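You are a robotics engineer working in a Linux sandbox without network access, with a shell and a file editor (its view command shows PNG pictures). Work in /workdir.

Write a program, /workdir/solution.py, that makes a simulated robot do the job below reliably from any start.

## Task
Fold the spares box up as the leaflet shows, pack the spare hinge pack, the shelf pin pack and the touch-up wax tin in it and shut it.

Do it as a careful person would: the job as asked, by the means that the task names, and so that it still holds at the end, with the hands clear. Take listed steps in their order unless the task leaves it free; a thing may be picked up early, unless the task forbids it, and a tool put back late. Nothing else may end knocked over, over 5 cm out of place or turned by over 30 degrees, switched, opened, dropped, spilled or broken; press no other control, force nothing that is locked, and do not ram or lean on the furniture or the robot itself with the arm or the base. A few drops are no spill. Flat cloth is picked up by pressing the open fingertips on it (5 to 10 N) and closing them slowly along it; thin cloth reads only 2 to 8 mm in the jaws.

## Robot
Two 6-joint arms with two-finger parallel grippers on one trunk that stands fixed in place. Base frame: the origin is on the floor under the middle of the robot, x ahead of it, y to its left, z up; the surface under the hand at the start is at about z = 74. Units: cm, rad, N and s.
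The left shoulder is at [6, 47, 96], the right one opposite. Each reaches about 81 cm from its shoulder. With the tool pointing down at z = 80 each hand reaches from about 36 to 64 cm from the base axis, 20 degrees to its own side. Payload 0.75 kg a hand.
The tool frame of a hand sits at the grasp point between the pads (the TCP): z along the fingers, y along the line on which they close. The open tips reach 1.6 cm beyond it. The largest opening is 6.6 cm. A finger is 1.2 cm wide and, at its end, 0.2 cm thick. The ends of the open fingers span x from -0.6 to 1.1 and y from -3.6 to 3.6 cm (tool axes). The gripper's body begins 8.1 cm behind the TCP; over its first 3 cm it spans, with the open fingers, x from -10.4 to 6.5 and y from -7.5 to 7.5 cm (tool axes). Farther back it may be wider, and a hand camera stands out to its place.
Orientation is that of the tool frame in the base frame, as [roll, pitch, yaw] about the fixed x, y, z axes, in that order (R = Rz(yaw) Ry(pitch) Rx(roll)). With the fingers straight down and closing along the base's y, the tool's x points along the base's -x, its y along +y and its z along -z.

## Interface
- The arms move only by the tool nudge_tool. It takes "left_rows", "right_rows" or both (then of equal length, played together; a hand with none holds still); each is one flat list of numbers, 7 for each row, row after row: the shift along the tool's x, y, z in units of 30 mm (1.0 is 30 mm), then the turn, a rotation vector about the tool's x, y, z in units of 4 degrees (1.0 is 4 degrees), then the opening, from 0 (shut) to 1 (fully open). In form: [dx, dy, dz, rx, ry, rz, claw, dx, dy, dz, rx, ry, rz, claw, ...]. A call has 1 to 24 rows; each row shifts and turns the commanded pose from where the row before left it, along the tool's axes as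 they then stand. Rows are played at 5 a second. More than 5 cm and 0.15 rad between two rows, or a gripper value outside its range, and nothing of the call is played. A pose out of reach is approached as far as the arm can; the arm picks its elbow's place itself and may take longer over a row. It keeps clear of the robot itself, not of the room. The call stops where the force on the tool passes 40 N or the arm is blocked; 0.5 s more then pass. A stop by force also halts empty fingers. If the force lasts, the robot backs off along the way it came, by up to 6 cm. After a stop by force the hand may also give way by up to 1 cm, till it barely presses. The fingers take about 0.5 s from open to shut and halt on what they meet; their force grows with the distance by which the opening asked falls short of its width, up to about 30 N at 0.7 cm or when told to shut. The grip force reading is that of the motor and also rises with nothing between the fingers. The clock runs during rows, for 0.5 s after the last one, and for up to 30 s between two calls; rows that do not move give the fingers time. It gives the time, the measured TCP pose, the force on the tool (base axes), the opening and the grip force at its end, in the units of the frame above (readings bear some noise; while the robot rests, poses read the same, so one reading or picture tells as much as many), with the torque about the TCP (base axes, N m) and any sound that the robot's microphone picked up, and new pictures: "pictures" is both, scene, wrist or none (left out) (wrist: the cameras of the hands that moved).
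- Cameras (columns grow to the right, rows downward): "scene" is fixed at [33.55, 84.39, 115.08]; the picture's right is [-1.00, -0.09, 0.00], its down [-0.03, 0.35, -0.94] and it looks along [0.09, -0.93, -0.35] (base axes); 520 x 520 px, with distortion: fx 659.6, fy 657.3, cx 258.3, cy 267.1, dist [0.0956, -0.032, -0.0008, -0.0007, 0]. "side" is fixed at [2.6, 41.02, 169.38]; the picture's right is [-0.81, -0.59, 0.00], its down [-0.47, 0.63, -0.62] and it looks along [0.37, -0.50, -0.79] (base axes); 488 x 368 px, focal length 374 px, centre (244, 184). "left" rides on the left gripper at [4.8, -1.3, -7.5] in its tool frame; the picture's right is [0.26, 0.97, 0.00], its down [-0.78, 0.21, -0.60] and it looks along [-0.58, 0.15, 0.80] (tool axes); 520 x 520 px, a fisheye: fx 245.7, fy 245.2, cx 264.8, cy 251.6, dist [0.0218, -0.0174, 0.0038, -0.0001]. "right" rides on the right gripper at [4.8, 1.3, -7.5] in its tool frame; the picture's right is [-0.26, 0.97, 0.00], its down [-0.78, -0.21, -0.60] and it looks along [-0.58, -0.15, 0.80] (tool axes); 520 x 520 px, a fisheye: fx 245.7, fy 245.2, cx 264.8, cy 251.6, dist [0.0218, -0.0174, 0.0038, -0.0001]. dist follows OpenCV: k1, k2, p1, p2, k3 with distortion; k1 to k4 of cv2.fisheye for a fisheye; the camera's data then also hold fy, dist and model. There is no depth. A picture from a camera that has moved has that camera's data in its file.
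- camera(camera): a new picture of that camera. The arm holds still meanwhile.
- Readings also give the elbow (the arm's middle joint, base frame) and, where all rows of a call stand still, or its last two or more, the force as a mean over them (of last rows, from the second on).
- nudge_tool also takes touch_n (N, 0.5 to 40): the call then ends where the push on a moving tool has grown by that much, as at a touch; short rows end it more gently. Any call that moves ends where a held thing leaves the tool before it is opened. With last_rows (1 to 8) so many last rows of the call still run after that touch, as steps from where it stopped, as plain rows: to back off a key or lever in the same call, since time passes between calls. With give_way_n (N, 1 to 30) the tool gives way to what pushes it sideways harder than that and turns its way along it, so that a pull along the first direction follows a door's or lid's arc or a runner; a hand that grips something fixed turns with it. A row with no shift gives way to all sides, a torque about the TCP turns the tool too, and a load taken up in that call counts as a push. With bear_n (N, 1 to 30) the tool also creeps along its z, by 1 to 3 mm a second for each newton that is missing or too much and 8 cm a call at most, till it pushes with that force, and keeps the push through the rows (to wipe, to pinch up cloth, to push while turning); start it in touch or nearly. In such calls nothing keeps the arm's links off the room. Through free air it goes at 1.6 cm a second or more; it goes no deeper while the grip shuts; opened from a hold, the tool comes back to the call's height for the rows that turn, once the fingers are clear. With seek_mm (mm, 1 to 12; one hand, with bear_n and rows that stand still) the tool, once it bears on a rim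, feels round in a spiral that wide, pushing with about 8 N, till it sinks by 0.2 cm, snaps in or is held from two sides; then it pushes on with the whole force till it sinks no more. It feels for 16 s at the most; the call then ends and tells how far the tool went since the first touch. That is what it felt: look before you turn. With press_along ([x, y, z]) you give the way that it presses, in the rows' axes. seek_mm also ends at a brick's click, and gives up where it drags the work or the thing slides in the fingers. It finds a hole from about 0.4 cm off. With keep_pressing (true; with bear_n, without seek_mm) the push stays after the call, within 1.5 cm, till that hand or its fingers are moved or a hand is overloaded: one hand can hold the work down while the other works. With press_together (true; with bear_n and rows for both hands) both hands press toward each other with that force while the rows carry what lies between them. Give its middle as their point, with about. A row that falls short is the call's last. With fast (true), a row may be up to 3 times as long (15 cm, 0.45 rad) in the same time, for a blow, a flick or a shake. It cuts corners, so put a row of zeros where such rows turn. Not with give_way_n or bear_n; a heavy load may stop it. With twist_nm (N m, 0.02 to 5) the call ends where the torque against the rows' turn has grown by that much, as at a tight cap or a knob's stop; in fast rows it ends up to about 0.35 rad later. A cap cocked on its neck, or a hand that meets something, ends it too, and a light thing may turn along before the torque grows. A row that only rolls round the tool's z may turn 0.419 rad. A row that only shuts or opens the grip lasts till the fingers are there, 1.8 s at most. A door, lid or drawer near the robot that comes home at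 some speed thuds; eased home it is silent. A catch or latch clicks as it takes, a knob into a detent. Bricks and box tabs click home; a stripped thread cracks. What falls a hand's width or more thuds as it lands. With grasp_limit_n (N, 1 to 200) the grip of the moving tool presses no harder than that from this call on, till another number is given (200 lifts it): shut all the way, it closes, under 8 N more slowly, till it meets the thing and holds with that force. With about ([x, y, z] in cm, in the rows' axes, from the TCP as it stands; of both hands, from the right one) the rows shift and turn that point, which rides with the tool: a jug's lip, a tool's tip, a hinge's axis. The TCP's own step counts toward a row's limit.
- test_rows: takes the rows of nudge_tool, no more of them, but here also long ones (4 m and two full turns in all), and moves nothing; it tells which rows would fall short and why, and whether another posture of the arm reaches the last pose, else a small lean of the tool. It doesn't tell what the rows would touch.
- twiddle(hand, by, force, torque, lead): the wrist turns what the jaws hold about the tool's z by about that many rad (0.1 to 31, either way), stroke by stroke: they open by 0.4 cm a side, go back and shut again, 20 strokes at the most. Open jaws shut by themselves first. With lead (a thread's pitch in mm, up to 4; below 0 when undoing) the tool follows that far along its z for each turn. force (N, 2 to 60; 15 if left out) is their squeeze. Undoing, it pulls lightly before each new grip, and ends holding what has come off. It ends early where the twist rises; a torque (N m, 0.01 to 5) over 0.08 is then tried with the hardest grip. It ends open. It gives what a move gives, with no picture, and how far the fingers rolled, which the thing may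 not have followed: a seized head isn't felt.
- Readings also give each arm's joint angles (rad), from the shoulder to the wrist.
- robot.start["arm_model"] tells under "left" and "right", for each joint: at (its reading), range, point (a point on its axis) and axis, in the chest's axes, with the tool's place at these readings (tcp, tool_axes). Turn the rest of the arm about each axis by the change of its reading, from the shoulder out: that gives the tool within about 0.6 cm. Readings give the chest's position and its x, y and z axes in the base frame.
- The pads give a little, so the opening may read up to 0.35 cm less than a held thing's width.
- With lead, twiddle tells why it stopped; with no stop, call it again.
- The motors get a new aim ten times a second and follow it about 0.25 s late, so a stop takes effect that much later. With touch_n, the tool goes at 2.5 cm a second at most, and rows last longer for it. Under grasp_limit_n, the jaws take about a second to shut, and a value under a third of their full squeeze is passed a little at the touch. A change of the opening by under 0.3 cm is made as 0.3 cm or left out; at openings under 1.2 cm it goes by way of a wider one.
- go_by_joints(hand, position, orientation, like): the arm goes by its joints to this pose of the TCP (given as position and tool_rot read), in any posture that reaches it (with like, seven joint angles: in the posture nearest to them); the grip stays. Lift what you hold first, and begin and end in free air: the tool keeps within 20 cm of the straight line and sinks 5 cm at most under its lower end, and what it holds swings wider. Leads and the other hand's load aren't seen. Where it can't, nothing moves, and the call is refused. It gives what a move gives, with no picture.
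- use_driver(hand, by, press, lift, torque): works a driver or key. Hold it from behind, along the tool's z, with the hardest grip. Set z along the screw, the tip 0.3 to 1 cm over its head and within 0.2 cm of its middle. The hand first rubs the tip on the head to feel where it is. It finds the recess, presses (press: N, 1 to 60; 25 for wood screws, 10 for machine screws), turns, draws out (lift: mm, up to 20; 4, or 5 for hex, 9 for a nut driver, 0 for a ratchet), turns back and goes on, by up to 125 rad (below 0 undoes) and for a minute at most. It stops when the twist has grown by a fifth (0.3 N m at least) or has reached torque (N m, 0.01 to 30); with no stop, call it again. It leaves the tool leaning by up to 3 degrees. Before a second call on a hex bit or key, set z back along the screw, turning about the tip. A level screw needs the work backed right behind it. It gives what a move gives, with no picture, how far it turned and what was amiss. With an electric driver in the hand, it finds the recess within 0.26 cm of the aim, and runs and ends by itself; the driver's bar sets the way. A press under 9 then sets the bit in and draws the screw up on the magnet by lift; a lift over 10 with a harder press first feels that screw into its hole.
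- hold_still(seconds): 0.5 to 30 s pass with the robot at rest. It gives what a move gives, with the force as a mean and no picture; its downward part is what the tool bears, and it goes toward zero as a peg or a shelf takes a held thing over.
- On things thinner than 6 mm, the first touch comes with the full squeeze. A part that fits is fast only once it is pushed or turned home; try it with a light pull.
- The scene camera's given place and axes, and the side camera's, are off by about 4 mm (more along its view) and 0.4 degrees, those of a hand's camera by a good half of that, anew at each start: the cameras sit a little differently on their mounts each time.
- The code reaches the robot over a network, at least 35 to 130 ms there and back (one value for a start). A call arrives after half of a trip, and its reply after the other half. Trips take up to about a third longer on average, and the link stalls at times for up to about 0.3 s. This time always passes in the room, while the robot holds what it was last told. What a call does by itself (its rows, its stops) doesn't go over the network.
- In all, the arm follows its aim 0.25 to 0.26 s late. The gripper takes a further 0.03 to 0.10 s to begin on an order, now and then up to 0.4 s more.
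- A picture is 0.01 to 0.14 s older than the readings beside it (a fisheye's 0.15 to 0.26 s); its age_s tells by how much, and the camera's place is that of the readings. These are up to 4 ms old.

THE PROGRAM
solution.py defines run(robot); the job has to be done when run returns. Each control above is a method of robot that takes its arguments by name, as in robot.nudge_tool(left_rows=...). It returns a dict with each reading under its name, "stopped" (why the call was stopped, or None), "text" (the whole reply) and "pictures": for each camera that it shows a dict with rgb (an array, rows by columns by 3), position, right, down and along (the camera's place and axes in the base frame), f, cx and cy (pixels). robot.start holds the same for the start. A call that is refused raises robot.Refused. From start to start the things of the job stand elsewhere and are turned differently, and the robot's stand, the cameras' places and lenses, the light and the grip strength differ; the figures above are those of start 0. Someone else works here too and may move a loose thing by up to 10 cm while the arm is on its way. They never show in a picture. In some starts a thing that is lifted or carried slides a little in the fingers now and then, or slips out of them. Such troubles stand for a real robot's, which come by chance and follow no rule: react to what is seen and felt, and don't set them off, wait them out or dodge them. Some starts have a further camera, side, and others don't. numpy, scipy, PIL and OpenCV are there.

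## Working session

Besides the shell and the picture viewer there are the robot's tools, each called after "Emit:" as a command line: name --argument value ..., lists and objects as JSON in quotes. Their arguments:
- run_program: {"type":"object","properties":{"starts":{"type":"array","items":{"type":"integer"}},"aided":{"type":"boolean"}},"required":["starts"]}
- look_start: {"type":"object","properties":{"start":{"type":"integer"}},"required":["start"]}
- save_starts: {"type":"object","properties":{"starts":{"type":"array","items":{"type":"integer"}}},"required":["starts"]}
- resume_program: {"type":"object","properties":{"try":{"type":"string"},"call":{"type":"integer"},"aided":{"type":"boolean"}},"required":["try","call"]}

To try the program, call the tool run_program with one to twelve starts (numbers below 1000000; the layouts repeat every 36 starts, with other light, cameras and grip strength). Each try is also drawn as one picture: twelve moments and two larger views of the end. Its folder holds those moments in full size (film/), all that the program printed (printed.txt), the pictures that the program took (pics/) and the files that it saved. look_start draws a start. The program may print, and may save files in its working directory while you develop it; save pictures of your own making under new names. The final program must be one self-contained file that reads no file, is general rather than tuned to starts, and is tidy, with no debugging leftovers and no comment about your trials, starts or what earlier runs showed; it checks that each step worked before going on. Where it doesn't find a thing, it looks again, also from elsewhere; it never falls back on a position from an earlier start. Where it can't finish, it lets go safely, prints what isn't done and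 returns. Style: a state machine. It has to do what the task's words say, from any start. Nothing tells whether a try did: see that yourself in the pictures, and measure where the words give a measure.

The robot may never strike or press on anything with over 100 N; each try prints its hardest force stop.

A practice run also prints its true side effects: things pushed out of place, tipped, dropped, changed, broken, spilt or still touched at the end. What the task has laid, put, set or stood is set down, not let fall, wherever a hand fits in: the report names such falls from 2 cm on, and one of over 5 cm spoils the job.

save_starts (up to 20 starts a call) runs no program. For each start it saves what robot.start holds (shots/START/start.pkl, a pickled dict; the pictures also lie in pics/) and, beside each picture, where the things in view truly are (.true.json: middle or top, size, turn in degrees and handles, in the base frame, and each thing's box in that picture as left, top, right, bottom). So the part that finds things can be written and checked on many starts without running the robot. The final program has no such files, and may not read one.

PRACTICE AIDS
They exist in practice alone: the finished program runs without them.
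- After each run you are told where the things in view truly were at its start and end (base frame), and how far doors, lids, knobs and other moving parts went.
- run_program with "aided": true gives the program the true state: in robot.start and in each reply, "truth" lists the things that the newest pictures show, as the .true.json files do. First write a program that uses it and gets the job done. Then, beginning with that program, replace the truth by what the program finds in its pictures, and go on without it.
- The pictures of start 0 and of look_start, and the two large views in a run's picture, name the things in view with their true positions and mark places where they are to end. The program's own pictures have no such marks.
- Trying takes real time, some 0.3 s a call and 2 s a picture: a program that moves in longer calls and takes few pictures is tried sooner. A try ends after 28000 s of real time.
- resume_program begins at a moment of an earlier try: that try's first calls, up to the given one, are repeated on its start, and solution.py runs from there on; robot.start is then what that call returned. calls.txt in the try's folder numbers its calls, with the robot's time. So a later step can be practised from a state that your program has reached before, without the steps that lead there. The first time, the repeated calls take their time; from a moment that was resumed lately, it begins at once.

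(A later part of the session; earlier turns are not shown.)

```bash
cd /workdir; cat src/c_sight.py src/d_room.py
```

```text
# ---------------------------------------------------------------------------------- seeing

def finger(w):
    """Corners of a finger at an opening, in tool axes from the point between the tips."""
    return np.array([(x, w / 2 + y, -up) for up, wide, thick in
                     ((0, .7, .2), (1.6, 1.4, 1), (3.6, 2.2, 1.8), (5.6, 2.9, 2.4), (7.4, 2.9, 2.4))
                     for x in (-wide, wide) for y in (0, thick)])


class View:
    """A picture from a hand's fisheye."""

    def __init__(self, arm, picture, tones=None):
        self.arm, self.joints = arm, arm.angles
        self.focus = np.array([picture["f"], picture["fy"]])
        self.centre = np.array([picture["cx"], picture["cy"]])
        self.dist = np.array(picture["dist"], float)
        tip, tool = arm.forward(self.joints)[:2]
        self.seat = tool.T @ (picture["position"] - tip + arm.stand)
        self.mount = tool.T @ np.column_stack([picture[k] for k in ("right", "down", "along")])
        self.locate(arm.offset, np.zeros(6), arm.stand)
        rgb = cv2.GaussianBlur(picture["rgb"].astype(np.float32), (0, 0), .7)
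        rows, columns = np.indices(rgb.shape[:2])
        hidden = (np.hypot(columns - self.centre[0], rows - self.centre[1]) > 290).astype(np.uint8)
        hidden[440:] = 1
        for side in (1, -1):
            corners = self.project(self.tip + (finger(arm.width) * (1, side, 1)) @ self.tool.T)
            cv2.fillConvexPoly(hidden, cv2.convexHull(corners.astype(np.int32)), 1)
        self.tones = tones or self.find_tones(rgb[hidden == 0])
        white, wood = self.tones
        self.colour = rgb / white
        least, most = self.colour.min(2), self.colour.max(2)
        self.card = (least - wood * most) / (1 - wood)      # 1 on lit card, 0 on wood and cut edges
        black = cv2.morphologyEx((most < .24).astype(np.uint8), cv2.MORPH_OPEN, np.ones((7, 7)))
        self.hidden = cv2.dilate(hidden, np.ones((7, 7)))
        self.blind = self.hidden | cv2.dilate(black, np.ones((7, 7)))

    def imagined(self, pose):
        """The same camera, without a picture, with the hand at another pose."""
        view = copy.copy(self)
        view.joints, view.blind = self.arm.solve(pose) - self.arm.offset, self.hidden
        return view

    @staticmethod
    def find_tones(pixels):
        """The colour of lit card, and the share of blue in the wood."""
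        blue = pixels.min(1)
        white = np.median(pixels[blue > np.percentile(blue, 95)], axis=0)
        pixels = pixels / white
        pixels = pixels[pixels.max(1) > .3]
        shares = pixels.min(1) / pixels.max(1)
        return white, np.median(shares[shares < .78])

    def locate(self, offset, slip, stand):
        """Sets the camera's place from the arm's errors and the camera's slip on the hand."""
        tip, self.tool, pivots, self.hinges = self.arm.forward(self.joints + offset)
        self.tip, self.pivots = tip + stand - self.arm.stand, pivots + stand - self.arm.stand
        self.eye = self.tip + self.tool @ (self.seat + slip[:3])
        self.R = self.tool @ turn(slip[3:]) @ self.mount

    def project(self, points):
        local = (points - self.eye) @ self.R
        radius = np.hypot(local[..., :1], local[..., 1:2]) + 1e-9
        angle = np.arctan2(radius, local[..., 2:])
        bent = angle * np.polyval([*self.dist[::-1], 1], angle ** 2)
        return local[..., :2] / radius * bent * self.focus + self.centre

    def on_plane(self, pixels, height):
        """The points of a level plane that these pixels show."""
        flat = (pixels - self.centre) / self.focus
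        bent = np.linalg.norm(flat, axis=-1, keepdims=True) + 1e-9
        angle = bent
        for _ in range(4):
            angle = bent / np.polyval([*self.dist[::-1], 1], angle ** 2)
        rays = np.concatenate([flat / bent * np.sin(angle), np.cos(angle)], -1) @ self.R.T
        return self.eye + rays * (height - self.eye[2]) / np.minimum(rays[..., 2:], -1e-3)

    @staticmethod
    def read(image, pixels, outside=0., order=1):
        return map_coordinates(image, [pixels[..., 1], pixels[..., 0]], order=order, cval=outside)

    def whiteness(self):
        """1 for card and paper, -1 for wood and 0 where nothing can be seen."""
        share = self.colour.min(2) / (self.colour.max(2) + 1e-3)
        return np.clip(5 * (share - self.tones[1]) / (1 - self.tones[1]) - 2, -1, 1) * (1 - self.blind)

    def sees(self, pixels):
        return self.read(self.blind, pixels, 1, 0) == 0


Edges = namedtuple("Edges", "panel cut points pixels normals pull")


def visible_edges(view, box, among=slice(None)):
    """The edge points of the box at which this view should show card giving way to brown."""
    points, outs, normals = (part[among] for part in box.rim())
    panel, cut = SHAPE.panel[among], SHAPE.cut[among]
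    distance = np.linalg.norm(view.eye - points, axis=1, keepdims=True)
    toward = (view.eye - points) / distance
    facing = (normals * toward).sum(1, keepdims=True)
    across = np.cross(np.cross(outs, normals), toward)
    across /= np.linalg.norm(across, axis=1, keepdims=True)
    across *= np.sign((across * outs).sum(1, keepdims=True))
    face = np.sign(facing) * normals
    points = points + CARD / 2 * np.where(cut[:, None], face, across)
    band = -CARD * (face * across).sum(1) * view.focus[0] / distance[:, 0]     # its width in pixels
    own = np.arange(len(NAMES))[:, None] == panel
    inside = np.where(own, -np.inf, box.hits(view.eye, points - .2 * across)).max(0)
    beyond = np.where(own, -np.inf, box.hits(view.eye, points + .25 * across)).max(0)
    pixels = view.project(points)
    keep = (view.sees(pixels) & (inside < .2) & (beyond < .2) & (np.abs(facing[:, 0]) > .12)
            & (np.isinf(beyond) | cut & (band > 1.3)))
    points, pixels, across = points[keep], pixels[keep], across[keep]
    slopes = np.stack([view.project(points + .01 * way) - pixels for way in (X, Y, Z)], 2) * 100
    along = np.einsum("nij,nj->ni", slopes, np.cross(outs, normals)[keep])
    ways = along[:, ::-1] * (1, -1) / np.linalg.norm(along, axis=1, keepdims=True)
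    pull = np.einsum("ni,nij->nj", ways, slopes)
    sign = np.sign((pull * across).sum(1, keepdims=True))
    return Edges(panel[keep], cut[keep], points, pixels, ways * sign, pull * sign)


def match_edges(view, edges, reach):
    """How far out (pixels) the picture has each edge, and how clearly (0 to 1)."""
    steps = np.arange(-reach - 2, reach + 2.1, .5)
    pixels = edges.pixels[:, None] + steps[:, None] * edges.normals[:, None]
    values = view.read(view.card, pixels)
    inner, outer = np.maximum(values[:, :-6], values[:, 1:-5]), values[:, 5:-1]
    steps = steps[3:-3]
    clear = np.clip((inner - outer) / np.maximum(inner, .3) * 1.7, 0, 1) * (inner > .12)
    clear *= view.sees(pixels[:, 3:-3])
    drop = values[:, 1:-5] - values[:, 5:-1]
    peaks = (drop[:, 1:-1] >= drop[:, :-2]) & (drop[:, 1:-1] > drop[:, 2:])
    best = (peaks * (clear * np.exp(-.5 * (steps / reach) ** 2))[:, 1:-1]).argmax(1) + 1
    rows = np.arange(len(best))
    before, top, after = (drop[rows, best + k] for k in (-1, 0, 1))
    fine = .25 * (before - after) / np.minimum(before - 2 * top + after, -1e-6)
    return steps[best] + np.clip(fine, -.5, .5), clear[rows, best] * peaks[rows, best - 1]


PLACE, ANGLES, JITTER = slice(30, 33), slice(33, 47), slice(47, 53)
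UNSURE = 5          # degrees of doubt from which a crease's angle has to be searched for

Fit = namedtuple("Fit", "quality state spread seen")


class Tracker:
    """A Kalman filter on the arms' joint offsets, their cameras' seats and the box's state."""

    def __init__(self, arms):
        self.arms = list(arms)
        self.flip = 1
        self.mean = np.zeros(53)
        hand = [.01, .008, .008, .04, .04, .04] + [.17] * 3 + [.003] * 3 + [.3, .15, .12]
        self.spread = np.diag(np.square(hand * 2 + [9, 9, 30] + [.2] * 14 + [0] * 6))

    @property
    def box(self):
        return Box(self.mean[PLACE], self.mean[ANGLES], self.flip)

    def hand(self, arm):
        """Where the state has an arm's joint offsets, its camera's slip and its stand."""
        first = 15 * self.arms.index(arm)
        return slice(first, first + 6), slice(first + 6, first + 12), slice(first + 12, first + 15)

    def forget(self, where, doubt):
        index = np.arange(len(self.mean))[where]
        self.spread[index] = self.spread[:, index] = 0
        self.spread[index, index] = np.square(doubt)

    def expect(self, name, angle, doubt):
        """Notes that a crease has been worked, and about where it should have come to rest."""
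        index = ANGLES.start + CREASES.index(name)
        self.mean[index] = angle
        self.forget([index], doubt)

    def loosen(self, place, angles):
        """Allows for the box having shifted, and for these creases having moved by so much."""
        more = np.zeros(len(self.mean))
        more[PLACE] = place, place, 4 * place
        more[ANGLES] = [angles.get(name, .1 + .8 * (abs(angle) > 1.5)) for name, angle in self.box.angles.items()]
        self.spread += np.diag(more ** 2)

    def doubt(self, name):
        index = ANGLES.start + CREASES.index(name)
        return np.sqrt(self.spread[index, index])

    def adopt(self, mean, spread):
        self.mean, self.spread = mean, spread
        for arm in self.arms:
            arm.offset, _, arm.stand = (mean[part].copy() for part in self.hand(arm))

    def touch(self, arm, height):
        """Learns from the fingertips being at a known height."""
        tip, _, pivots, hinges = arm.forward(arm.angles + arm.offset)
        slope = np.zeros(len(self.mean))
        joints, _, stand = self.hand(arm)
        slope[joints], slope[stand] = np.cross(hinges, tip - pivots)[:, 2], Z
        gain = self.spread @ slope / (slope @ self.spread @ slope + .04 ** 2)
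        self.adopt(self.mean + gain * (height - tip[2]), self.spread - np.outer(gain, slope @ self.spread))

    def stage(self, view, state):
        """Puts the camera where this state has it, and gives the state's box."""
        joints, slip, stand = self.hand(view.arm)
        view.locate(state[joints], state[slip] + state[JITTER], state[stand])
        return Box(state[PLACE], state[ANGLES], self.flip)

    def place_camera(self, view):
        """Puts the camera of any picture where the present state has it."""
        view.locate(*(self.mean[part] for part in self.hand(view.arm)))

    def slopes(self, view, box, edges):
        """How many pixels each edge point moves out for each unit of the state."""
        def about(pivots, hinges):
            return np.einsum("nj,nkj->nk", edges.pull, np.cross(hinges, edges.points[:, None] - pivots))

        joints, slip, stand = self.hand(view.arm)
        result = np.zeros((len(edges.points), len(self.mean)))
        result[:, joints], result[:, stand] = -about(view.pivots, view.hinges), -edges.pull
        result[:, slip] = result[:, JITTER] = -np.hstack([edges.pull @ view.tool, about(view.eye, view.tool.T)])
        result[:, PLACE] = np.hstack([edges.pull[:, :2], np.radians(about(box.origin, Z))])
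        pivots = np.einsum("kij,kj->ki", box.turns, [p.crease for p in PANELS.values()]) + box.shifts
        outs = np.einsum("kij,kj->ki", box.turns, [p.out for p in PANELS.values()])
        swings = about(pivots, np.cross(outs, box.turns[:, :, 2])) * MOVES[:, edges.panel].T
        result[:, ANGLES] = np.radians(swings[:, 1:])
        return result

    def refine(self, view, state, reaches, trusted):
        """Fits the state to the edges of the trusted panels."""
        prior = np.linalg.inv(self.spread)
        for reach in reaches:
            box = self.stage(view, state)
            edges = visible_edges(view, box, trusted[SHAPE.panel])
            found, clear = match_edges(view, edges, reach)
            slopes, step = self.slopes(view, box, edges), np.zeros(len(state))
            for scale in np.maximum(reach / np.arange(1.5, 5), .9):
                miss = (found - slopes @ step) / scale
                weights = clear ** 2 * np.where(edges.cut, .3, .1) / (scale * (1 + miss ** 2)) ** 2
                sureness = prior + slopes.T @ (weights[:, None] * slopes)
                step = np.linalg.solve(sureness, slopes.T @ (weights * found) - prior @ (state - self.mean))
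            state = state + step
        return state, np.linalg.inv(sureness)

    def agreement(self, view, state, among=slice(None), reach=2.):
        """For each edge that should be seen: its panel, and how well the picture bears it out."""
        edges = visible_edges(view, self.stage(view, state), among)
        found, clear = match_edges(view, edges, reach)
        return edges.panel, clear * np.exp(-.5 * (found / reach) ** 2)

    def scan(self, view, state, name, trusted):
        """Tries one crease at all its likely angles."""
        index, doubt = ANGLES.start + CREASES.index(name), self.doubt(name)
        reach, scores = max(2.5 * doubt, 48), []
        angles = self.mean[index] + np.arange(-reach, reach, 1.2 if name == "lid" else 2.5)
        angles = angles[(angles > (-50 if "ear" in name else -8)) & (angles < 150)]
        for angle in angles:
            state[index] = angle
            fit = self.agreement(view, state, trusted[SHAPE.panel], 2.5)[1]
            scores.append((fit - .35).sum() - 3 * np.log1p(((angle - self.mean[index]) / doubt) ** 2 / 3))
        state[index] = angles[np.argmax(scores)]

    def search(self, view, reach, twist):
        """The state with the box where its outline fits best, within so many cm and degrees."""
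        state = self.mean.copy()
        box = self.stage(view, state)
        points, outs, _ = box.rim()
        around = (points + 1.6 * outs)[SHAPE.cut][::3]
        around = around[np.isinf(box.hits(view.eye, around).max(0))]
        points = np.vstack([box.folded(SHAPE.faces[::3]), around]) - box.origin
        signs = np.where(np.arange(len(points)) < len(points) - len(around), 1, -1.5)
        image = cv2.GaussianBlur(view.whiteness(), (0, 0), 2)
        steps = np.linspace(-reach, reach, 2 * min(int(reach), 13) + 1)
        places = box.origin + np.array([(x, y, 0) for x in steps for y in steps])
        best = -np.inf
        for yaw in np.arange(-twist, twist + .1, 4.):
            pixels = view.project(places[:, None] + points @ spin(Z, yaw).T)
            scores = view.read(image, pixels, order=0) @ signs
            if scores.max() > best:
                best, state[PLACE] = scores.max(), [*places[scores.argmax(), :2], box.place[2] + yaw]
        return state

    def fit(self, view, state, reaches):
        """Fits the state to a picture: first the panels that are well known, then the others."""
        trusted = np.array([all(self.doubt(k) < UNSURE for k in lineage(name)[:-1]) for name in NAMES])
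        state, spread = self.refine(view, state, reaches, trusted)
        for k, name in enumerate(NAMES):
            if not trusted[k]:
                trusted[k] = True
                if self.doubt(name) >= UNSURE:
                    self.scan(view, state, name, trusted)
                    state, spread = self.refine(view, state, (3,), trusted)
        state, spread = self.refine(view, state, (4, 3, 2.5), trusted)
        panels, fits = self.agreement(view, state)
        seen = {name for k, name in enumerate(NAMES)
                if fits[panels == k].sum() > max(3, .5 * (panels == k).sum())}
        surprise = (state - self.mean) @ np.linalg.solve(self.spread, state - self.mean)
        return Fit(fits.sum() / (len(fits) + 10) - max(0, surprise - 60) / 300, state, spread, seen)

    def adopt_fit(self, view, fit):
        """Takes the fit over, but for the doubtful creases that the picture doesn't show."""
        unseen = [(name, angle, self.doubt(name)) for name, angle in self.box.angles.items()
                  if self.doubt(name) >= UNSURE and name not in fit.seen]
        self.adopt(fit.state, fit.spread)
        self.stage(view, fit.state)
        for guess in unseen:
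            self.expect(*guess)

    def see(self, view, reach=0):
        """Takes in a picture; with a reach (cm), the box is looked for that far off if need be."""
        self.mean[JITTER] = 0
        self.forget(JITTER, [.06] * 3 + [.002] * 3)
        fit = self.fit(view, self.mean.copy(), (14, 9, 6, 4))
        if fit.quality < .7 and reach:
            loose = copy.copy(self)
            loose.spread = self.spread.copy()
            loose.forget(PLACE, [9, 9, 30])
            found = self.search(view, reach, 44)
            others = [tracker.fit(view, found.copy(), (20, 14, 9, 6, 4)) for tracker in (self, loose)]
            fit = max(fit, others[0], others[1]._replace(quality=others[1].quality - .04),
                      key=lambda f: f.quality)
        self.quality = fit.quality
        if fit.quality > .55:
            self.adopt_fit(view, fit)
        return fit.quality > .55

    def worth(self, view, names):
        """How much a picture from an imagined view would tell of the box's place and these creases."""
        box = self.stage(view, self.mean)
        edges = visible_edges(view, box)
        wanted = [*range(PLACE.start, PLACE.stop), *(ANGLES.start + CREASES.index(n) for n in names)]
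        slopes = self.slopes(view, box, edges)[edges.cut][:, wanted] * ([.1, .1, .5] + [1.5] * len(names))
        doubts = np.diag(np.linalg.inv(.05 * slopes.T @ slopes + .02 * np.eye(len(wanted))))
        return -np.log(doubts + .1).sum() + np.log(1 + edges.cut.sum())


# ---------------------------------------------------------------------------------- the room

class Solid:
    """A convex obstacle: what lies behind all of its faces, each given by a normal and a point."""

    def __init__(self, *faces):
        self.normals = np.array([normal for normal, _ in faces])
        self.offsets = np.array([normal @ point for normal, point in faces])

    def gap(self, points, shifts=np.zeros((1, 3))):
        """The least distance of the points, for each shift of them."""
        inside = (self.normals @ points.T).astype(np.float32)[:, None]
        moved = (shifts @ self.normals.T - self.offsets).astype(np.float32).T[..., None]
        return (inside + moved).max(0).min(1, initial=99)


PLATFORM = Solid((X, 17 * X), (Z, 83.3 * Z), (-Z, 78.3 * Z))      # on which the arms stand

# corners of the gripper's rail, wrist, fisheye and camera mount, in tool axes from the tips
BODY = np.array([(x, y, -up) for xs, ys, ups in (
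    ((-2.3, 2.3), (-7.5, -3.7, 3.7, 7.5), (9.1, 11.4)), ((-3.5, 3.5), (-4, 4), (15, 22)),
    ((6.5,), (-3, 3), (8.2, 12)), ((-5, -11), (-3, 3), (12.6, 16.6)))
    for x in xs for y in ys for up in ups])


def hand_points(poses):
    return np.vstack([pose.p + np.vstack([finger(pose.w), finger(pose.w) * (1, -1, 1), BODY]) @ pose.R.T
                      for pose in poses])


def table_evidence(views, box, points):
    """How white (1) or wooden (-1) these points look on the whole, leaving the box aside."""
    total = count = 0
    for view in views:
        value = view.read(view.whiteness(), view.project(points), order=0)
        value *= np.isinf(box.hits(view.eye, points).max(0))
        total, count = total + value, count + (value != 0)
    return total / np.maximum(count, 1)


def find_table_edge(views, box):
    """What lies short of the table's near edge, as an obstacle to anything that needs the table."""
    points = np.array([(x, y, TABLE) for x in np.arange(12, 40, .5) for y in np.arange(-40, 41, 2.)])
    white = table_evidence(views, box, points)
    white[SHAPE.label(box.local(points)) >= 0] = -1
    ways = [spin(Z, yaw) @ X for yaw in np.arange(-24, 25, 1.5)]
    _, way, x = max(((np.sum(white[(points - x * X) @ way < 0]), way, x)
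                     for way in ways for x in np.arange(6, 38, .5)), key=lambda edge: edge[0])
    return Solid((way, x * X))


def find_leaflet(views, box):
    """The leaflet, which stands like an easel behind the box, from its white lower border."""
    across = np.linspace(-20, 20, 21)
    inside = [(h * .4, s, h) for s in across for h in (.4, 1.)] + \
             [(h * .4, s, h) for s in (-20.3, 20.3) for h in range(2, 12)]
    outside = [(d, s, 0) for s in across for d in (-.5, -1.5)] + \
              [(h * .4, s, h) for s in (-22.5, 22.5) for h in np.arange(.5, 5.5, .5)]
    points = np.array(inside + outside)
    signs = np.repeat([1, -1], [len(inside), len(outside)])
    images = []
    for view in views:
        blank = np.zeros(view.blind.shape, np.uint8)
        for k, panel in enumerate(PANELS.values()):
            corners = np.column_stack([panel.outline, 0 * panel.outline[:, 0]])
            cv2.fillPoly(blank, [view.project(corners @ box.turns[k].T + box.shifts[k]).astype(np.int32)], 1)
        images.append(np.where(cv2.dilate(blank, np.ones((5, 5))), -1, view.whiteness()))
    best = np.array([64., 0, 0])
    for reach, steps in (((22, 30, 32), (1.5, 3, 4)), ((1.5, 3, 4), (.3, .6, .8))):
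        xs, ys, yaws = (np.arange(c - r, c + r + .01, s) for c, r, s in zip(best, reach, steps))
        feet = np.array([(x, y, TABLE) for x in xs for y in ys])
        scores = np.array([sum(view.read(image, view.project(feet[:, None] + points @ spin(Z, yaw).T), order=0)
                               for view, image in zip(views, images)) @ signs for yaw in yaws])
        yaw, foot = np.unravel_index(scores.argmax(), scores.shape)
        best = np.array([*feet[foot, :2], yaws[yaw]])
    if scores.max() < .3 * len(points) * len(views):
        return None
    foot, (back, along, _) = np.array([*best[:2], TABLE]), spin(Z, best[2]).T
    return Solid((Z * sin(19) - back * cos(19), foot), (along, foot + 21.5 * along),
                 (-along, foot - 21.5 * along), (back, foot + 20 * back), (Z, foot + 27 * Z))


class Item:
    """A thing to be packed: its looks, its place in the box and where it was last seen."""

    def __init__(self, name, size, berth, tint):
        self.name, self.size, self.berth, self.tint = name, size, berth, tint
        self.round = size[0] == size[1]
        self.centre, self.yaw, self.lying, self.error = None, 0., size, np.inf

    def corners(self, centre, yaw, lying, lowest=0.):
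        """The corners of the item, standing on `centre` with this length, width and height."""
        plan = [(x, y) for x in (-1, 1) for y in (-1, 1)]
        if self.round:
            plan = [(cos(a), sin(a)) for a in range(0, 360, 20)]
        points = np.array([(x / 2, y / 2, z) for x, y in plan for z in (lowest, 1)])
        return centre + (points * lying) @ spin(Z, yaw).T

    def points(self):
        return self.corners(self.centre, self.yaw, self.lying)

    def solid(self):
        length, width, _ = spin(Z, self.yaw).T * np.array(self.lying)[:, None] / 2
        return Solid((Z, self.centre + self.lying[2] * Z),
                     *((unit(way), self.centre + way) for way in (length, -length, width, -width)))

    def outlines(self, view):
        """The convex outlines (pixels) of the patches of the item's colour."""
        red, green, blue = np.log(view.colour + .03).transpose(2, 0, 1)
        mask = (self.tint(red - green, blue - green) & (view.hidden == 0)).astype(np.uint8)
        mask = cv2.morphologyEx(mask, cv2.MORPH_CLOSE, np.ones((5, 5)))
        patches = cv2.findContours(mask, cv2.RETR_EXTERNAL, cv2.CHAIN_APPROX_SIMPLE)[0]
        hulls = sorted(map(cv2.convexHull, patches), key=cv2.contourArea)[-3:]
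        return [hull[:, 0].astype(float) for hull in hulls if cv2.contourArea(hull) > 60]

    def sighting(self, view):
        """The best fit of the item's shape to a patch: error (cm), centre, yaw and how it lies."""
        ways = np.array([(cos(a), sin(a)) for a in range(0, 360, 15)]).T
        length, width, height = self.size
        shapes = [(self.size, 0, 0), (self.size, 1, 0)] if self.round else \
            [(self.size, 0, 0), ((length, height, width), 0, .05), ((width, height, length), 0, .05)]
        best = np.inf, None, 0, None
        for outline in self.outlines(view):
            flat = view.on_plane(outline, TABLE + height)
            middle, (a, b), yaw = cv2.minAreaRect(flat[:, :2].astype(np.float32))
            if not (12 < middle[0] < 90 and abs(middle[1]) < 75 and max(a, b) < 2.5 * length):
                continue
            scale = np.linalg.norm(view.eye - flat.mean(0)) / view.focus[0]
            for lying, lowest, odds in shapes:
                def misfit(place):
                    corners = self.corners(np.array([*place[:2], TABLE]), place[2], lying, lowest)
                    return scale * ((view.project(corners) @ ways).max(0) - (outline @ ways).max(0))

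                for start in (yaw, yaw + 90)[:1 if self.round else 2]:
                    fit = least_squares(misfit, [*middle, start], x_scale=[1, 1, 10], max_nfev=15)
                    error = np.sqrt(np.mean(fit.fun ** 2)) + odds
                    if error < best[0]:
                        best = error, np.array([*fit.x[:2], TABLE]), fit.x[2], lying
        return best

    def spot(self, view):
        """Notes the item's place if the picture shows it better than the pictures before."""
        sighting = self.sighting(view)
        if sighting[0] < min(self.error, .9):
            self.error, self.centre, self.yaw, self.lying = sighting


def is_blue(red, blue):
    return (red < -.12) & (blue > .12)


def is_red(red, blue):
    return red > .42


def is_green(red, blue):
    return (red < -.1) & (blue < .03) & (blue > red - .03)


def items():
    return [Item("spare hinge pack", (9.5, 5., 2.4), (3.6, 0), is_blue),
            Item("shelf pin pack", (6., 4.2, 2.2), (-3.8, -3.1), is_red),
            Item("touch-up wax tin", (4.8, 4.8, 2.4), (-3.8, 3.3), is_green)]
```

```bash
cd /workdir; cat src/e_moves.py
```

```text
# ---------------------------------------------------------------------------------- moves
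# Each move takes the box as last seen and a hand, and begins and ends in free air. `end` is -1 for
# the hand that works from the front wall's end of the box and 1 for the one at the lid's end.

def raised(pose, height):
    """The pose with its tips at this height over the table."""
    return pose._replace(p=np.array([*pose.p[:2], TABLE + height]))


def press(box, hand, end, v, lean, force=18., u=0., z=CARD):
    """Puts the shut fingertips on the card and keeps pressing. It ends in touch."""
    def at(height):
        return box.hand(u, v, height + .6 * sin(lean), (0, -end), lean)

    hand.go(at(z + 8))
    hand.go(at(z + 1), step=1.5, rest=0)
    hand.go(at(z), step=.3, rest=0)
    hand.bear(-force * Z)


def clamp(box, hand, end, u, v, lean):
    """Grips a standing side at its foot and keeps pressing it on the table. It ends in touch."""
    def at(height, w):
        return box.hand(9.65 * u, v, height + .6 * sin(lean), (0, -end), lean, w)

    hand.go(at(8, 4.5))
    hand.go(at(1.2, 4.5), step=1.5, rest=0)
    hand.go(at(.8, 4.5), at(.8, 0), grasp_limit_n=200)
    hand.go(at(CARD, 0), step=.3, rest=0)
    hand.bear(-16 * Z)


def let_go(hand):
    """Ends a press or a clamp."""
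    hand.bear(0 * Z)
    if hand.width > .1:
        hand.grip(3)
    hand.shift(9 * Z, step=1.5, rest=0)


def waypoints(box, place):
    far = max(np.linalg.norm((place - box.place)[:2]) / 1.2, abs(place[2] - box.place[2]) / 3, 1)
    return [box.moved(box.place + t * (place - box.place)) for t in span(0, 1, 1 / far)]


def drag(box, hand, place, end, v, lean):
    """Shifts the flat blank under the fingertips; this can't turn it."""
    press(box, hand, end, v, lean, 10)
    way = np.array([*(place - box.place)[:2], 0])
    hand.load = -10 * Z + 3 * unit(way)
    hand.shift(way, step=.7, rest=2)
    hand.bear(0 * Z)
    hand.shift(9 * Z, step=1.5, rest=0)


def slide(box, hand, place, u, v, camera, lean):
    """Takes a standing wall by its faces and slides the box to a place."""
    hand.go(box.hand(u, v, 9, camera, lean, 4.5))
    hand.go(box.hand(u, v, 3, camera, lean, 4.5), step=1.2, rest=0)
    hand.grip(0, rest=2, grasp_limit_n=200)
    hand.play([stop.hand(u, v, 3, camera, lean) for stop in waypoints(box, place)], rest=2)
    hand.grip(3.5)
    hand.shift(6 * Z, step=1.5, rest=0)


def prise(box, hand, name, camera, along=0.):
    """Pins the card beside a crease with one finger, and prises the panel up with the other."""
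    cut, rest = Section(box, name, camera, along), box[name]
    edge = cut.length * cos(rest) + CARD / 2 * sin(rest)
    above = cut.hand(cut.at(1.5, 8), 0, OPEN)
    hand.go(above)
    hand.go(*(cut.hand(cut.at(edge + .55, z), -6, OPEN, 1) for z in (8, 1.5)), step=1.2, rest=0)
    hand.go(cut.hand(cut.at(edge + .55, .7), -6, OPEN, 1), step=.4)
    hand.settle(cut.out, .2)
    hand.go(*(cut.hand(cut.at(edge + x, z), -6, OPEN, 1) for x, z in ((.55, -.1), (-.2, 0))), step=.25, rest=2)
    pivot = cut.at((hand.pose.p - cut.origin) @ cut.out - OPEN / 2, .2)
    hand.relax()
    hand.load = -28 * Z
    hand.play([cut.hand(pivot, -2.4, OPEN, -1)] * 5
              + [cut.hand(pivot, roll, OPEN - .1, -1)._replace(w=w) for roll, w in
                 ((-2.4, 6.2), (-2.4, 6.2), (-2, 5.8), (-1.5, 5.8), (0, 5.4), (2, 5.4))], rest=0, grasp_limit_n=10)
    w = hand.width
    hand.play([cut.hand(pivot, roll, w, -1)._replace(w=0) for roll in span(2, 52, 4.2)], rest=0)
    if hand.width > 2.5 and hand.squeeze > 3:
        hand.play([cut.hand(pivot, roll, w, -1)._replace(w=hand.width - .6) for roll in span(52, 19, 6)], rest=0)
        hand.relax()
        hand.play([hand.aim] * 2 + [hand.aim._replace(w=OPEN)] * 2, rest=0)
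    hand.relax()
    hand.shift(2 * Z, step=.6, rest=0)
    hand.go(above, step=1.5, rest=0)


def fold_over(box, hand, name, camera, along, lean, top, dwell):
    """Leads a raised panel over with one pad, far past upright, since the card springs back."""
    cut, rest, w = Section(box, name, camera, along), box[name], 6.5
    R, radius = box.hand(0, 0, 0, camera, lean).R, cut.length - 1.3

    def at(angle, clear=0.):
        x, z = radius * cos(angle), CARD / 2 + radius * sin(angle) - CARD / 2 * cos(angle)
        if angle <= 90:
            x = cut.length * cos(angle)
            z = max(.7, cut.length * sin(angle) - np.interp(angle, (30, 90), (2, 1.2)))
        return Pose(cut.at(x + CARD / 2 * sin(angle) + clear - w / 2, z), R, w)

    hand.go(raised(at(rest, .9), 8))
    hand.go(at(rest, .9), step=1.2, rest=0)
    hand.go(at(rest), step=.4, rest=0)
    hand.play([at(angle) for angle in span(rest, top - 12, 5)], rest=0)
    hand.load = 4 * cut.way(top + 90)
    hand.play([at(angle) for angle in span(top - 12, top, 3)], rest=2)
    hand.settle(cut.way(top + 90), .1)
    hand.wait(dwell)
    hand.relax()
    hand.play([at(angle) for angle in span(top, min(75, top - 70), 7)], rest=0)
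    hand.go(raised(hand.aim, 8), rest=0)


def sweep_ear(box, hand, name, lean, top):
    """Sweeps an ear of a standing side into the box with the back of the shut fingers."""
    u, v = np.sign(PANELS[name].crease[:2])

    def at(angle):
        clear = 1.15 * abs(cos(angle)) + 1.2 * abs(sin(angle)) + CARD / 2
        return box.hand(u * (9.65 - 3.8 * sin(angle) + clear * cos(angle)),
                        v * (8.32 + 3.8 * cos(angle) + clear * sin(angle)), 3.3, (0, -v), lean)

    angle = box[name] - 20
    hand.go(raised(at(angle), 8))
    hand.go(at(angle), step=1.2, rest=0)
    for goal in (max(100, angle + 10), top):
        hand.load = 3 * box.way(-u * cos(goal - 15), -v * sin(goal - 15))
        hand.play([at(a) for a in span(angle, goal, 6)])
        angle = goal
    hand.wait(15)
    hand.relax()
    hand.play([at(a) for a in span(top, 60, 8)], rest=0)
    hand.go(raised(hand.aim, 8), rest=0)


def wall_section(box):
    """The front wall's crease, its points at a radius and angle, and where the inner wall ends."""
    cut = Section(box, "front wall", (-1, 0))
    _, v, z = box.local(box.folded(np.array([[0, -19.55, CARD / 2]])))[0]
    return cut, lambda radius, angle: cut.at(0, CARD / 2) + radius * cut.way(angle), (-8.65 - v, z)


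def lift_front_wall(box, hand):
    """Takes the raised inner wall by its faces and swings the front wall up by it."""
    cut, arc, _ = wall_section(box)

    def at(angle, w, clear=0.):
        slope = np.interp(angle, (0, 75), (50, 100))
        return cut.hand(arc(6, angle) + (3.1 + clear) * cut.way(slope), slope - 90, w)

    hand.go(at(0, OPEN, 6))
    hand.go(at(0, OPEN), step=.8, rest=0)
    hand.go(at(0, 0), rest=4, grasp_limit_n=200)
    hand.play([at(angle, 0) for angle in span(0, 75, 4)])
    hand.wait(2)
    hand.play([at(angle, 0) for angle in span(75, 40, 5)], rest=0)
    hand.go(at(40, 5), at(40, 5, 4), step=1., rest=0)


def break_wall_top(box, hand):
    """Grips the wall deep by its faces and rolls the wrist, which breaks its stiff top crease."""
    cut, arc, (x, z) = wall_section(box)
    slowly = dict(step=.7, angle=4, rest=0, grasp_limit_n=200)
    hand.go(cut.hand(cut.at(x + .1, z + 2), -20, 5))
    hand.go(*(cut.hand(arc(4.6, a), roll, w) for a, roll, w in
              ((42, -20, 4), (42, -20, 2), (45, -20, 0), (45, -19, 0))), **slowly)
    hand.go(cut.hand(arc(4.8, 35), 0), cut.hand(arc(5, 25), 20), **slowly)
    hand.load = -3 * Z
    hand.go(cut.hand(arc(5.1, 17), 35), cut.hand(arc(5.1, 15), 48), **slowly)
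    hand.wait(8)
    hand.relax()
    hand.go(cut.hand(arc(5.3, 26), 15), cut.hand(arc(5.5, 28), 15, 5), **slowly)
    hand.go(cut.hand(cut.at(7.2, 2.2), 0, OPEN, 1), cut.hand(cut.at(7.2, 10), 0, OPEN, 1), step=1., rest=0)


def roll_wall_over(box, hand):
    """Leads the front wall up with the outer finger and the inner wall down with the inner one."""
    cut, arc, _ = wall_section(box)
    slowly = dict(step=.7, angle=4, rest=0, grasp_limit_n=200)
    hand.go(cut.hand(cut.at(7.2, 10), 0, OPEN, 1))
    hand.go(cut.hand(cut.at(7.2, 2.2), 0, OPEN, 1), cut.hand(cut.at(6, 1.8), -25, OPEN, 1), **slowly)
    hand.go(*(cut.hand(arc(4.7, a) + CARD / 2 * cut.way(a - 90), np.interp(a, (30, 85), (-25, -40)), OPEN, 1)
              for a in (25, 45, 60, 75, 88)), **slowly)
    for x, z, roll, w, less, load in ((.2, 4.8, -40, 4.2, 0, 0), (.14, 4.8, -20, 3.8, 0, 0),
                                      (.14, 4.6, 0, 3.4, .1, 2), (.2, 2.5, 0, 3.3, 0, 2), (.2, .75, 0, 3.3, 0, 0),
                                      (.14, .75, 0, 2.4, .3, 0), (.14, .75, 0, 1, 1, 0)):
        hand.load = -load * Z
        hand.go(cut.hand(cut.at(x, z), roll, w, 1)._replace(w=w - less), **slowly)
    hand.grip(0, rest=3)
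    hand.grip(2.5)
    hand.shift(8 * Z, step=1., rest=0)


def lock_wall(box, hand, height, roll):
    """Squeezes the doubled wall and rocks it, so that its tabs click into their slots."""
    cut = Section(box, "front wall", (-1, 0))
    hand.go(cut.hand(cut.at(-.35, 9), 0, 5))
    hand.go(cut.hand(cut.at(-.35, height), 0, 5), step=1., rest=0)
    hand.grip(0, rest=3, grasp_limit_n=200)
    hand.go(cut.hand(hand.aim.p, roll), angle=2, rest=2)
    hand.go(cut.hand(hand.aim.p, 0), angle=2)
    hand.grip(3)
    hand.shift(7 * Z, step=1.2, rest=0)


def lid_section(box):
    """The back wall's crease, and where the lid ends as a radius and an angle about it."""
    _, v, z = box.local(box.folded(np.array([[0, 30.2, CARD / 2]])))[0] - (0, 8.65, CARD / 2)
    return Section(box, "back wall", (-1, 0)), np.hypot(v, z), np.degrees(np.arctan2(z, v))


def scoop_lid(box, hand, x, z, top, radius):
    """Gets under the lid's end, which is at x and z, and swings it up. Gives the poses by angle."""
    cut = lid_section(box)[0]
    z = max(z - 2.5, .45)
    lean, first, reach = min(62, 46 + 5 * z), np.degrees(np.arctan2(z, x - 1)), np.hypot(z, x - 1)

    def at(angle):
        r = np.interp(angle, (first, first + 12, 65), (reach, reach - 2, radius))
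        return cut.hand(cut.at(0, CARD / 2) + r * cut.way(angle) + .2 * cut.way(angle - 90),
                        -np.interp(angle, (first, first + 12, 50, 90), (lean, 66, 66, 50)))

    hand.go(cut.hand(cut.at(x + 2, z + 9), -lean))
    hand.go(cut.hand(cut.at(x + 2, z), -lean), cut.hand(cut.at(x - 1, z), -lean), step=1.2)
    hand.play([at(angle) for angle in span(first, top, 3)], rest=2)
    return at


def raise_back_wall(box, hand):
    """Stands the back wall and the lid up, and lets them spring back."""
    _, v, z = box.local(box.folded(np.array([[0, 34.65, CARD / 2]])))[0]
    at = scoop_lid(box, hand, v - 8.65, z, 92, 16.3)
    hand.wait(3)
    hand.play([at(angle) for angle in span(92, 38, 5)], rest=0)
    hand.shift(box.way(0, 9), rest=0)


def lay_lid_back(box, hand):
    """Lays the lid on the table, where its wings and flap can be worked."""
    cut, _, angle = lid_section(box)

    def at(a):
        return cut.hand(cut.at(0, .3) + 20 * cut.way(a), 0)

    hand.go(raised(at(angle + 8), 21.6 * sin(angle) + 8))
    hand.go(at(angle + 8), rest=0)
    hand.play([at(a) for a in span(angle + 8, 0, 4)])
    hand.wait(15)
    hand.play([at(a) for a in span(0, 40, 5)], rest=0)


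def lift_lid(box, hand, top):
    """Lifts the lid by its flap, so that it stays far enough off the table to get under it."""
    (cut, radius, rest), flap = lid_section(box), box["flap"]

    def at(angle, w, clear=0.):
        p = cut.at(0, 0) + radius * cut.way(angle) + (2.4 + clear) * cut.way(angle + flap)
        return cut.hand(p, angle + flap - 90, w)

    hand.go(at(rest, 4, 6))
    hand.go(at(rest, 4), step=1.2, rest=0)
    hand.grip(0, rest=2, grasp_limit_n=200)
    hand.play([at(angle, 0) for angle in span(rest, top, 3)])
    hand.wait(8)
    hand.play([at(angle, 0) for angle in span(top, 25, 4)])
    hand.go(at(25, 5), at(25, 5, 6), rest=0)


def astride_fold(box, gap, w=6.5):
    """Open jaws on the fold between back wall and lid, with the lid `gap` degrees from shut.

    The upper finger brings the lid down and the lower one keeps the back wall upright.
    """
    cut, lean = lid_section(box)[0], np.interp(gap, (0, 22, 90), (22, 35, 50))
    radius = min(5.8, (6.5 * cos(lean) - CARD / 2) / max(cos(gap), .1)) if gap > 22 else \
        (6.5 * cos(lean) - CARD / 2) / cos(gap)
    return cut.hand(cut.at(0, 5.44) + radius * cut.way(180 - gap) + CARD / 2 * cut.way(90 - gap), -lean, w, -1)


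def bring_lid_over(box, hand, gap):
    """Stands the lid up and brings it over till it is `gap` degrees from shut. It ends in touch."""
    _, radius, angle = lid_section(box)
    scoop_lid(box, hand, radius * cos(angle), radius * sin(angle), 89, 14.8)
    hand.wait(20)
    hand.go(astride_fold(box, 90, 0), astride_fold(box, 90), step=1.)
    hand.play([astride_fold(box, g) for g in span(90, gap, 3.5)], rest=3)


def on_flap(box, gap, flap, radius):
    """Shut fingers with their upper corner on the flap, at a radius from its crease."""
    cut = lid_section(box)[0]
    p = cut.at(0, 5.44) + 16.32 * cut.way(180 - gap) + radius * cut.way(180 - gap + flap)
    p = p + CARD / 2 * cut.way(90 - gap + flap) - box.way(0, .4, .4)
    return box.hand(*box.local(p), (0, 1), 45)


def tuck_reach(box, hand):
    """The poses that the hand at the front needs for tucking the flap in."""
    hand.go(*(on_flap(box, *pose) for pose in ((24, 20, 4), (24, 108, 2.4), (11, 110, 1.6))))
```

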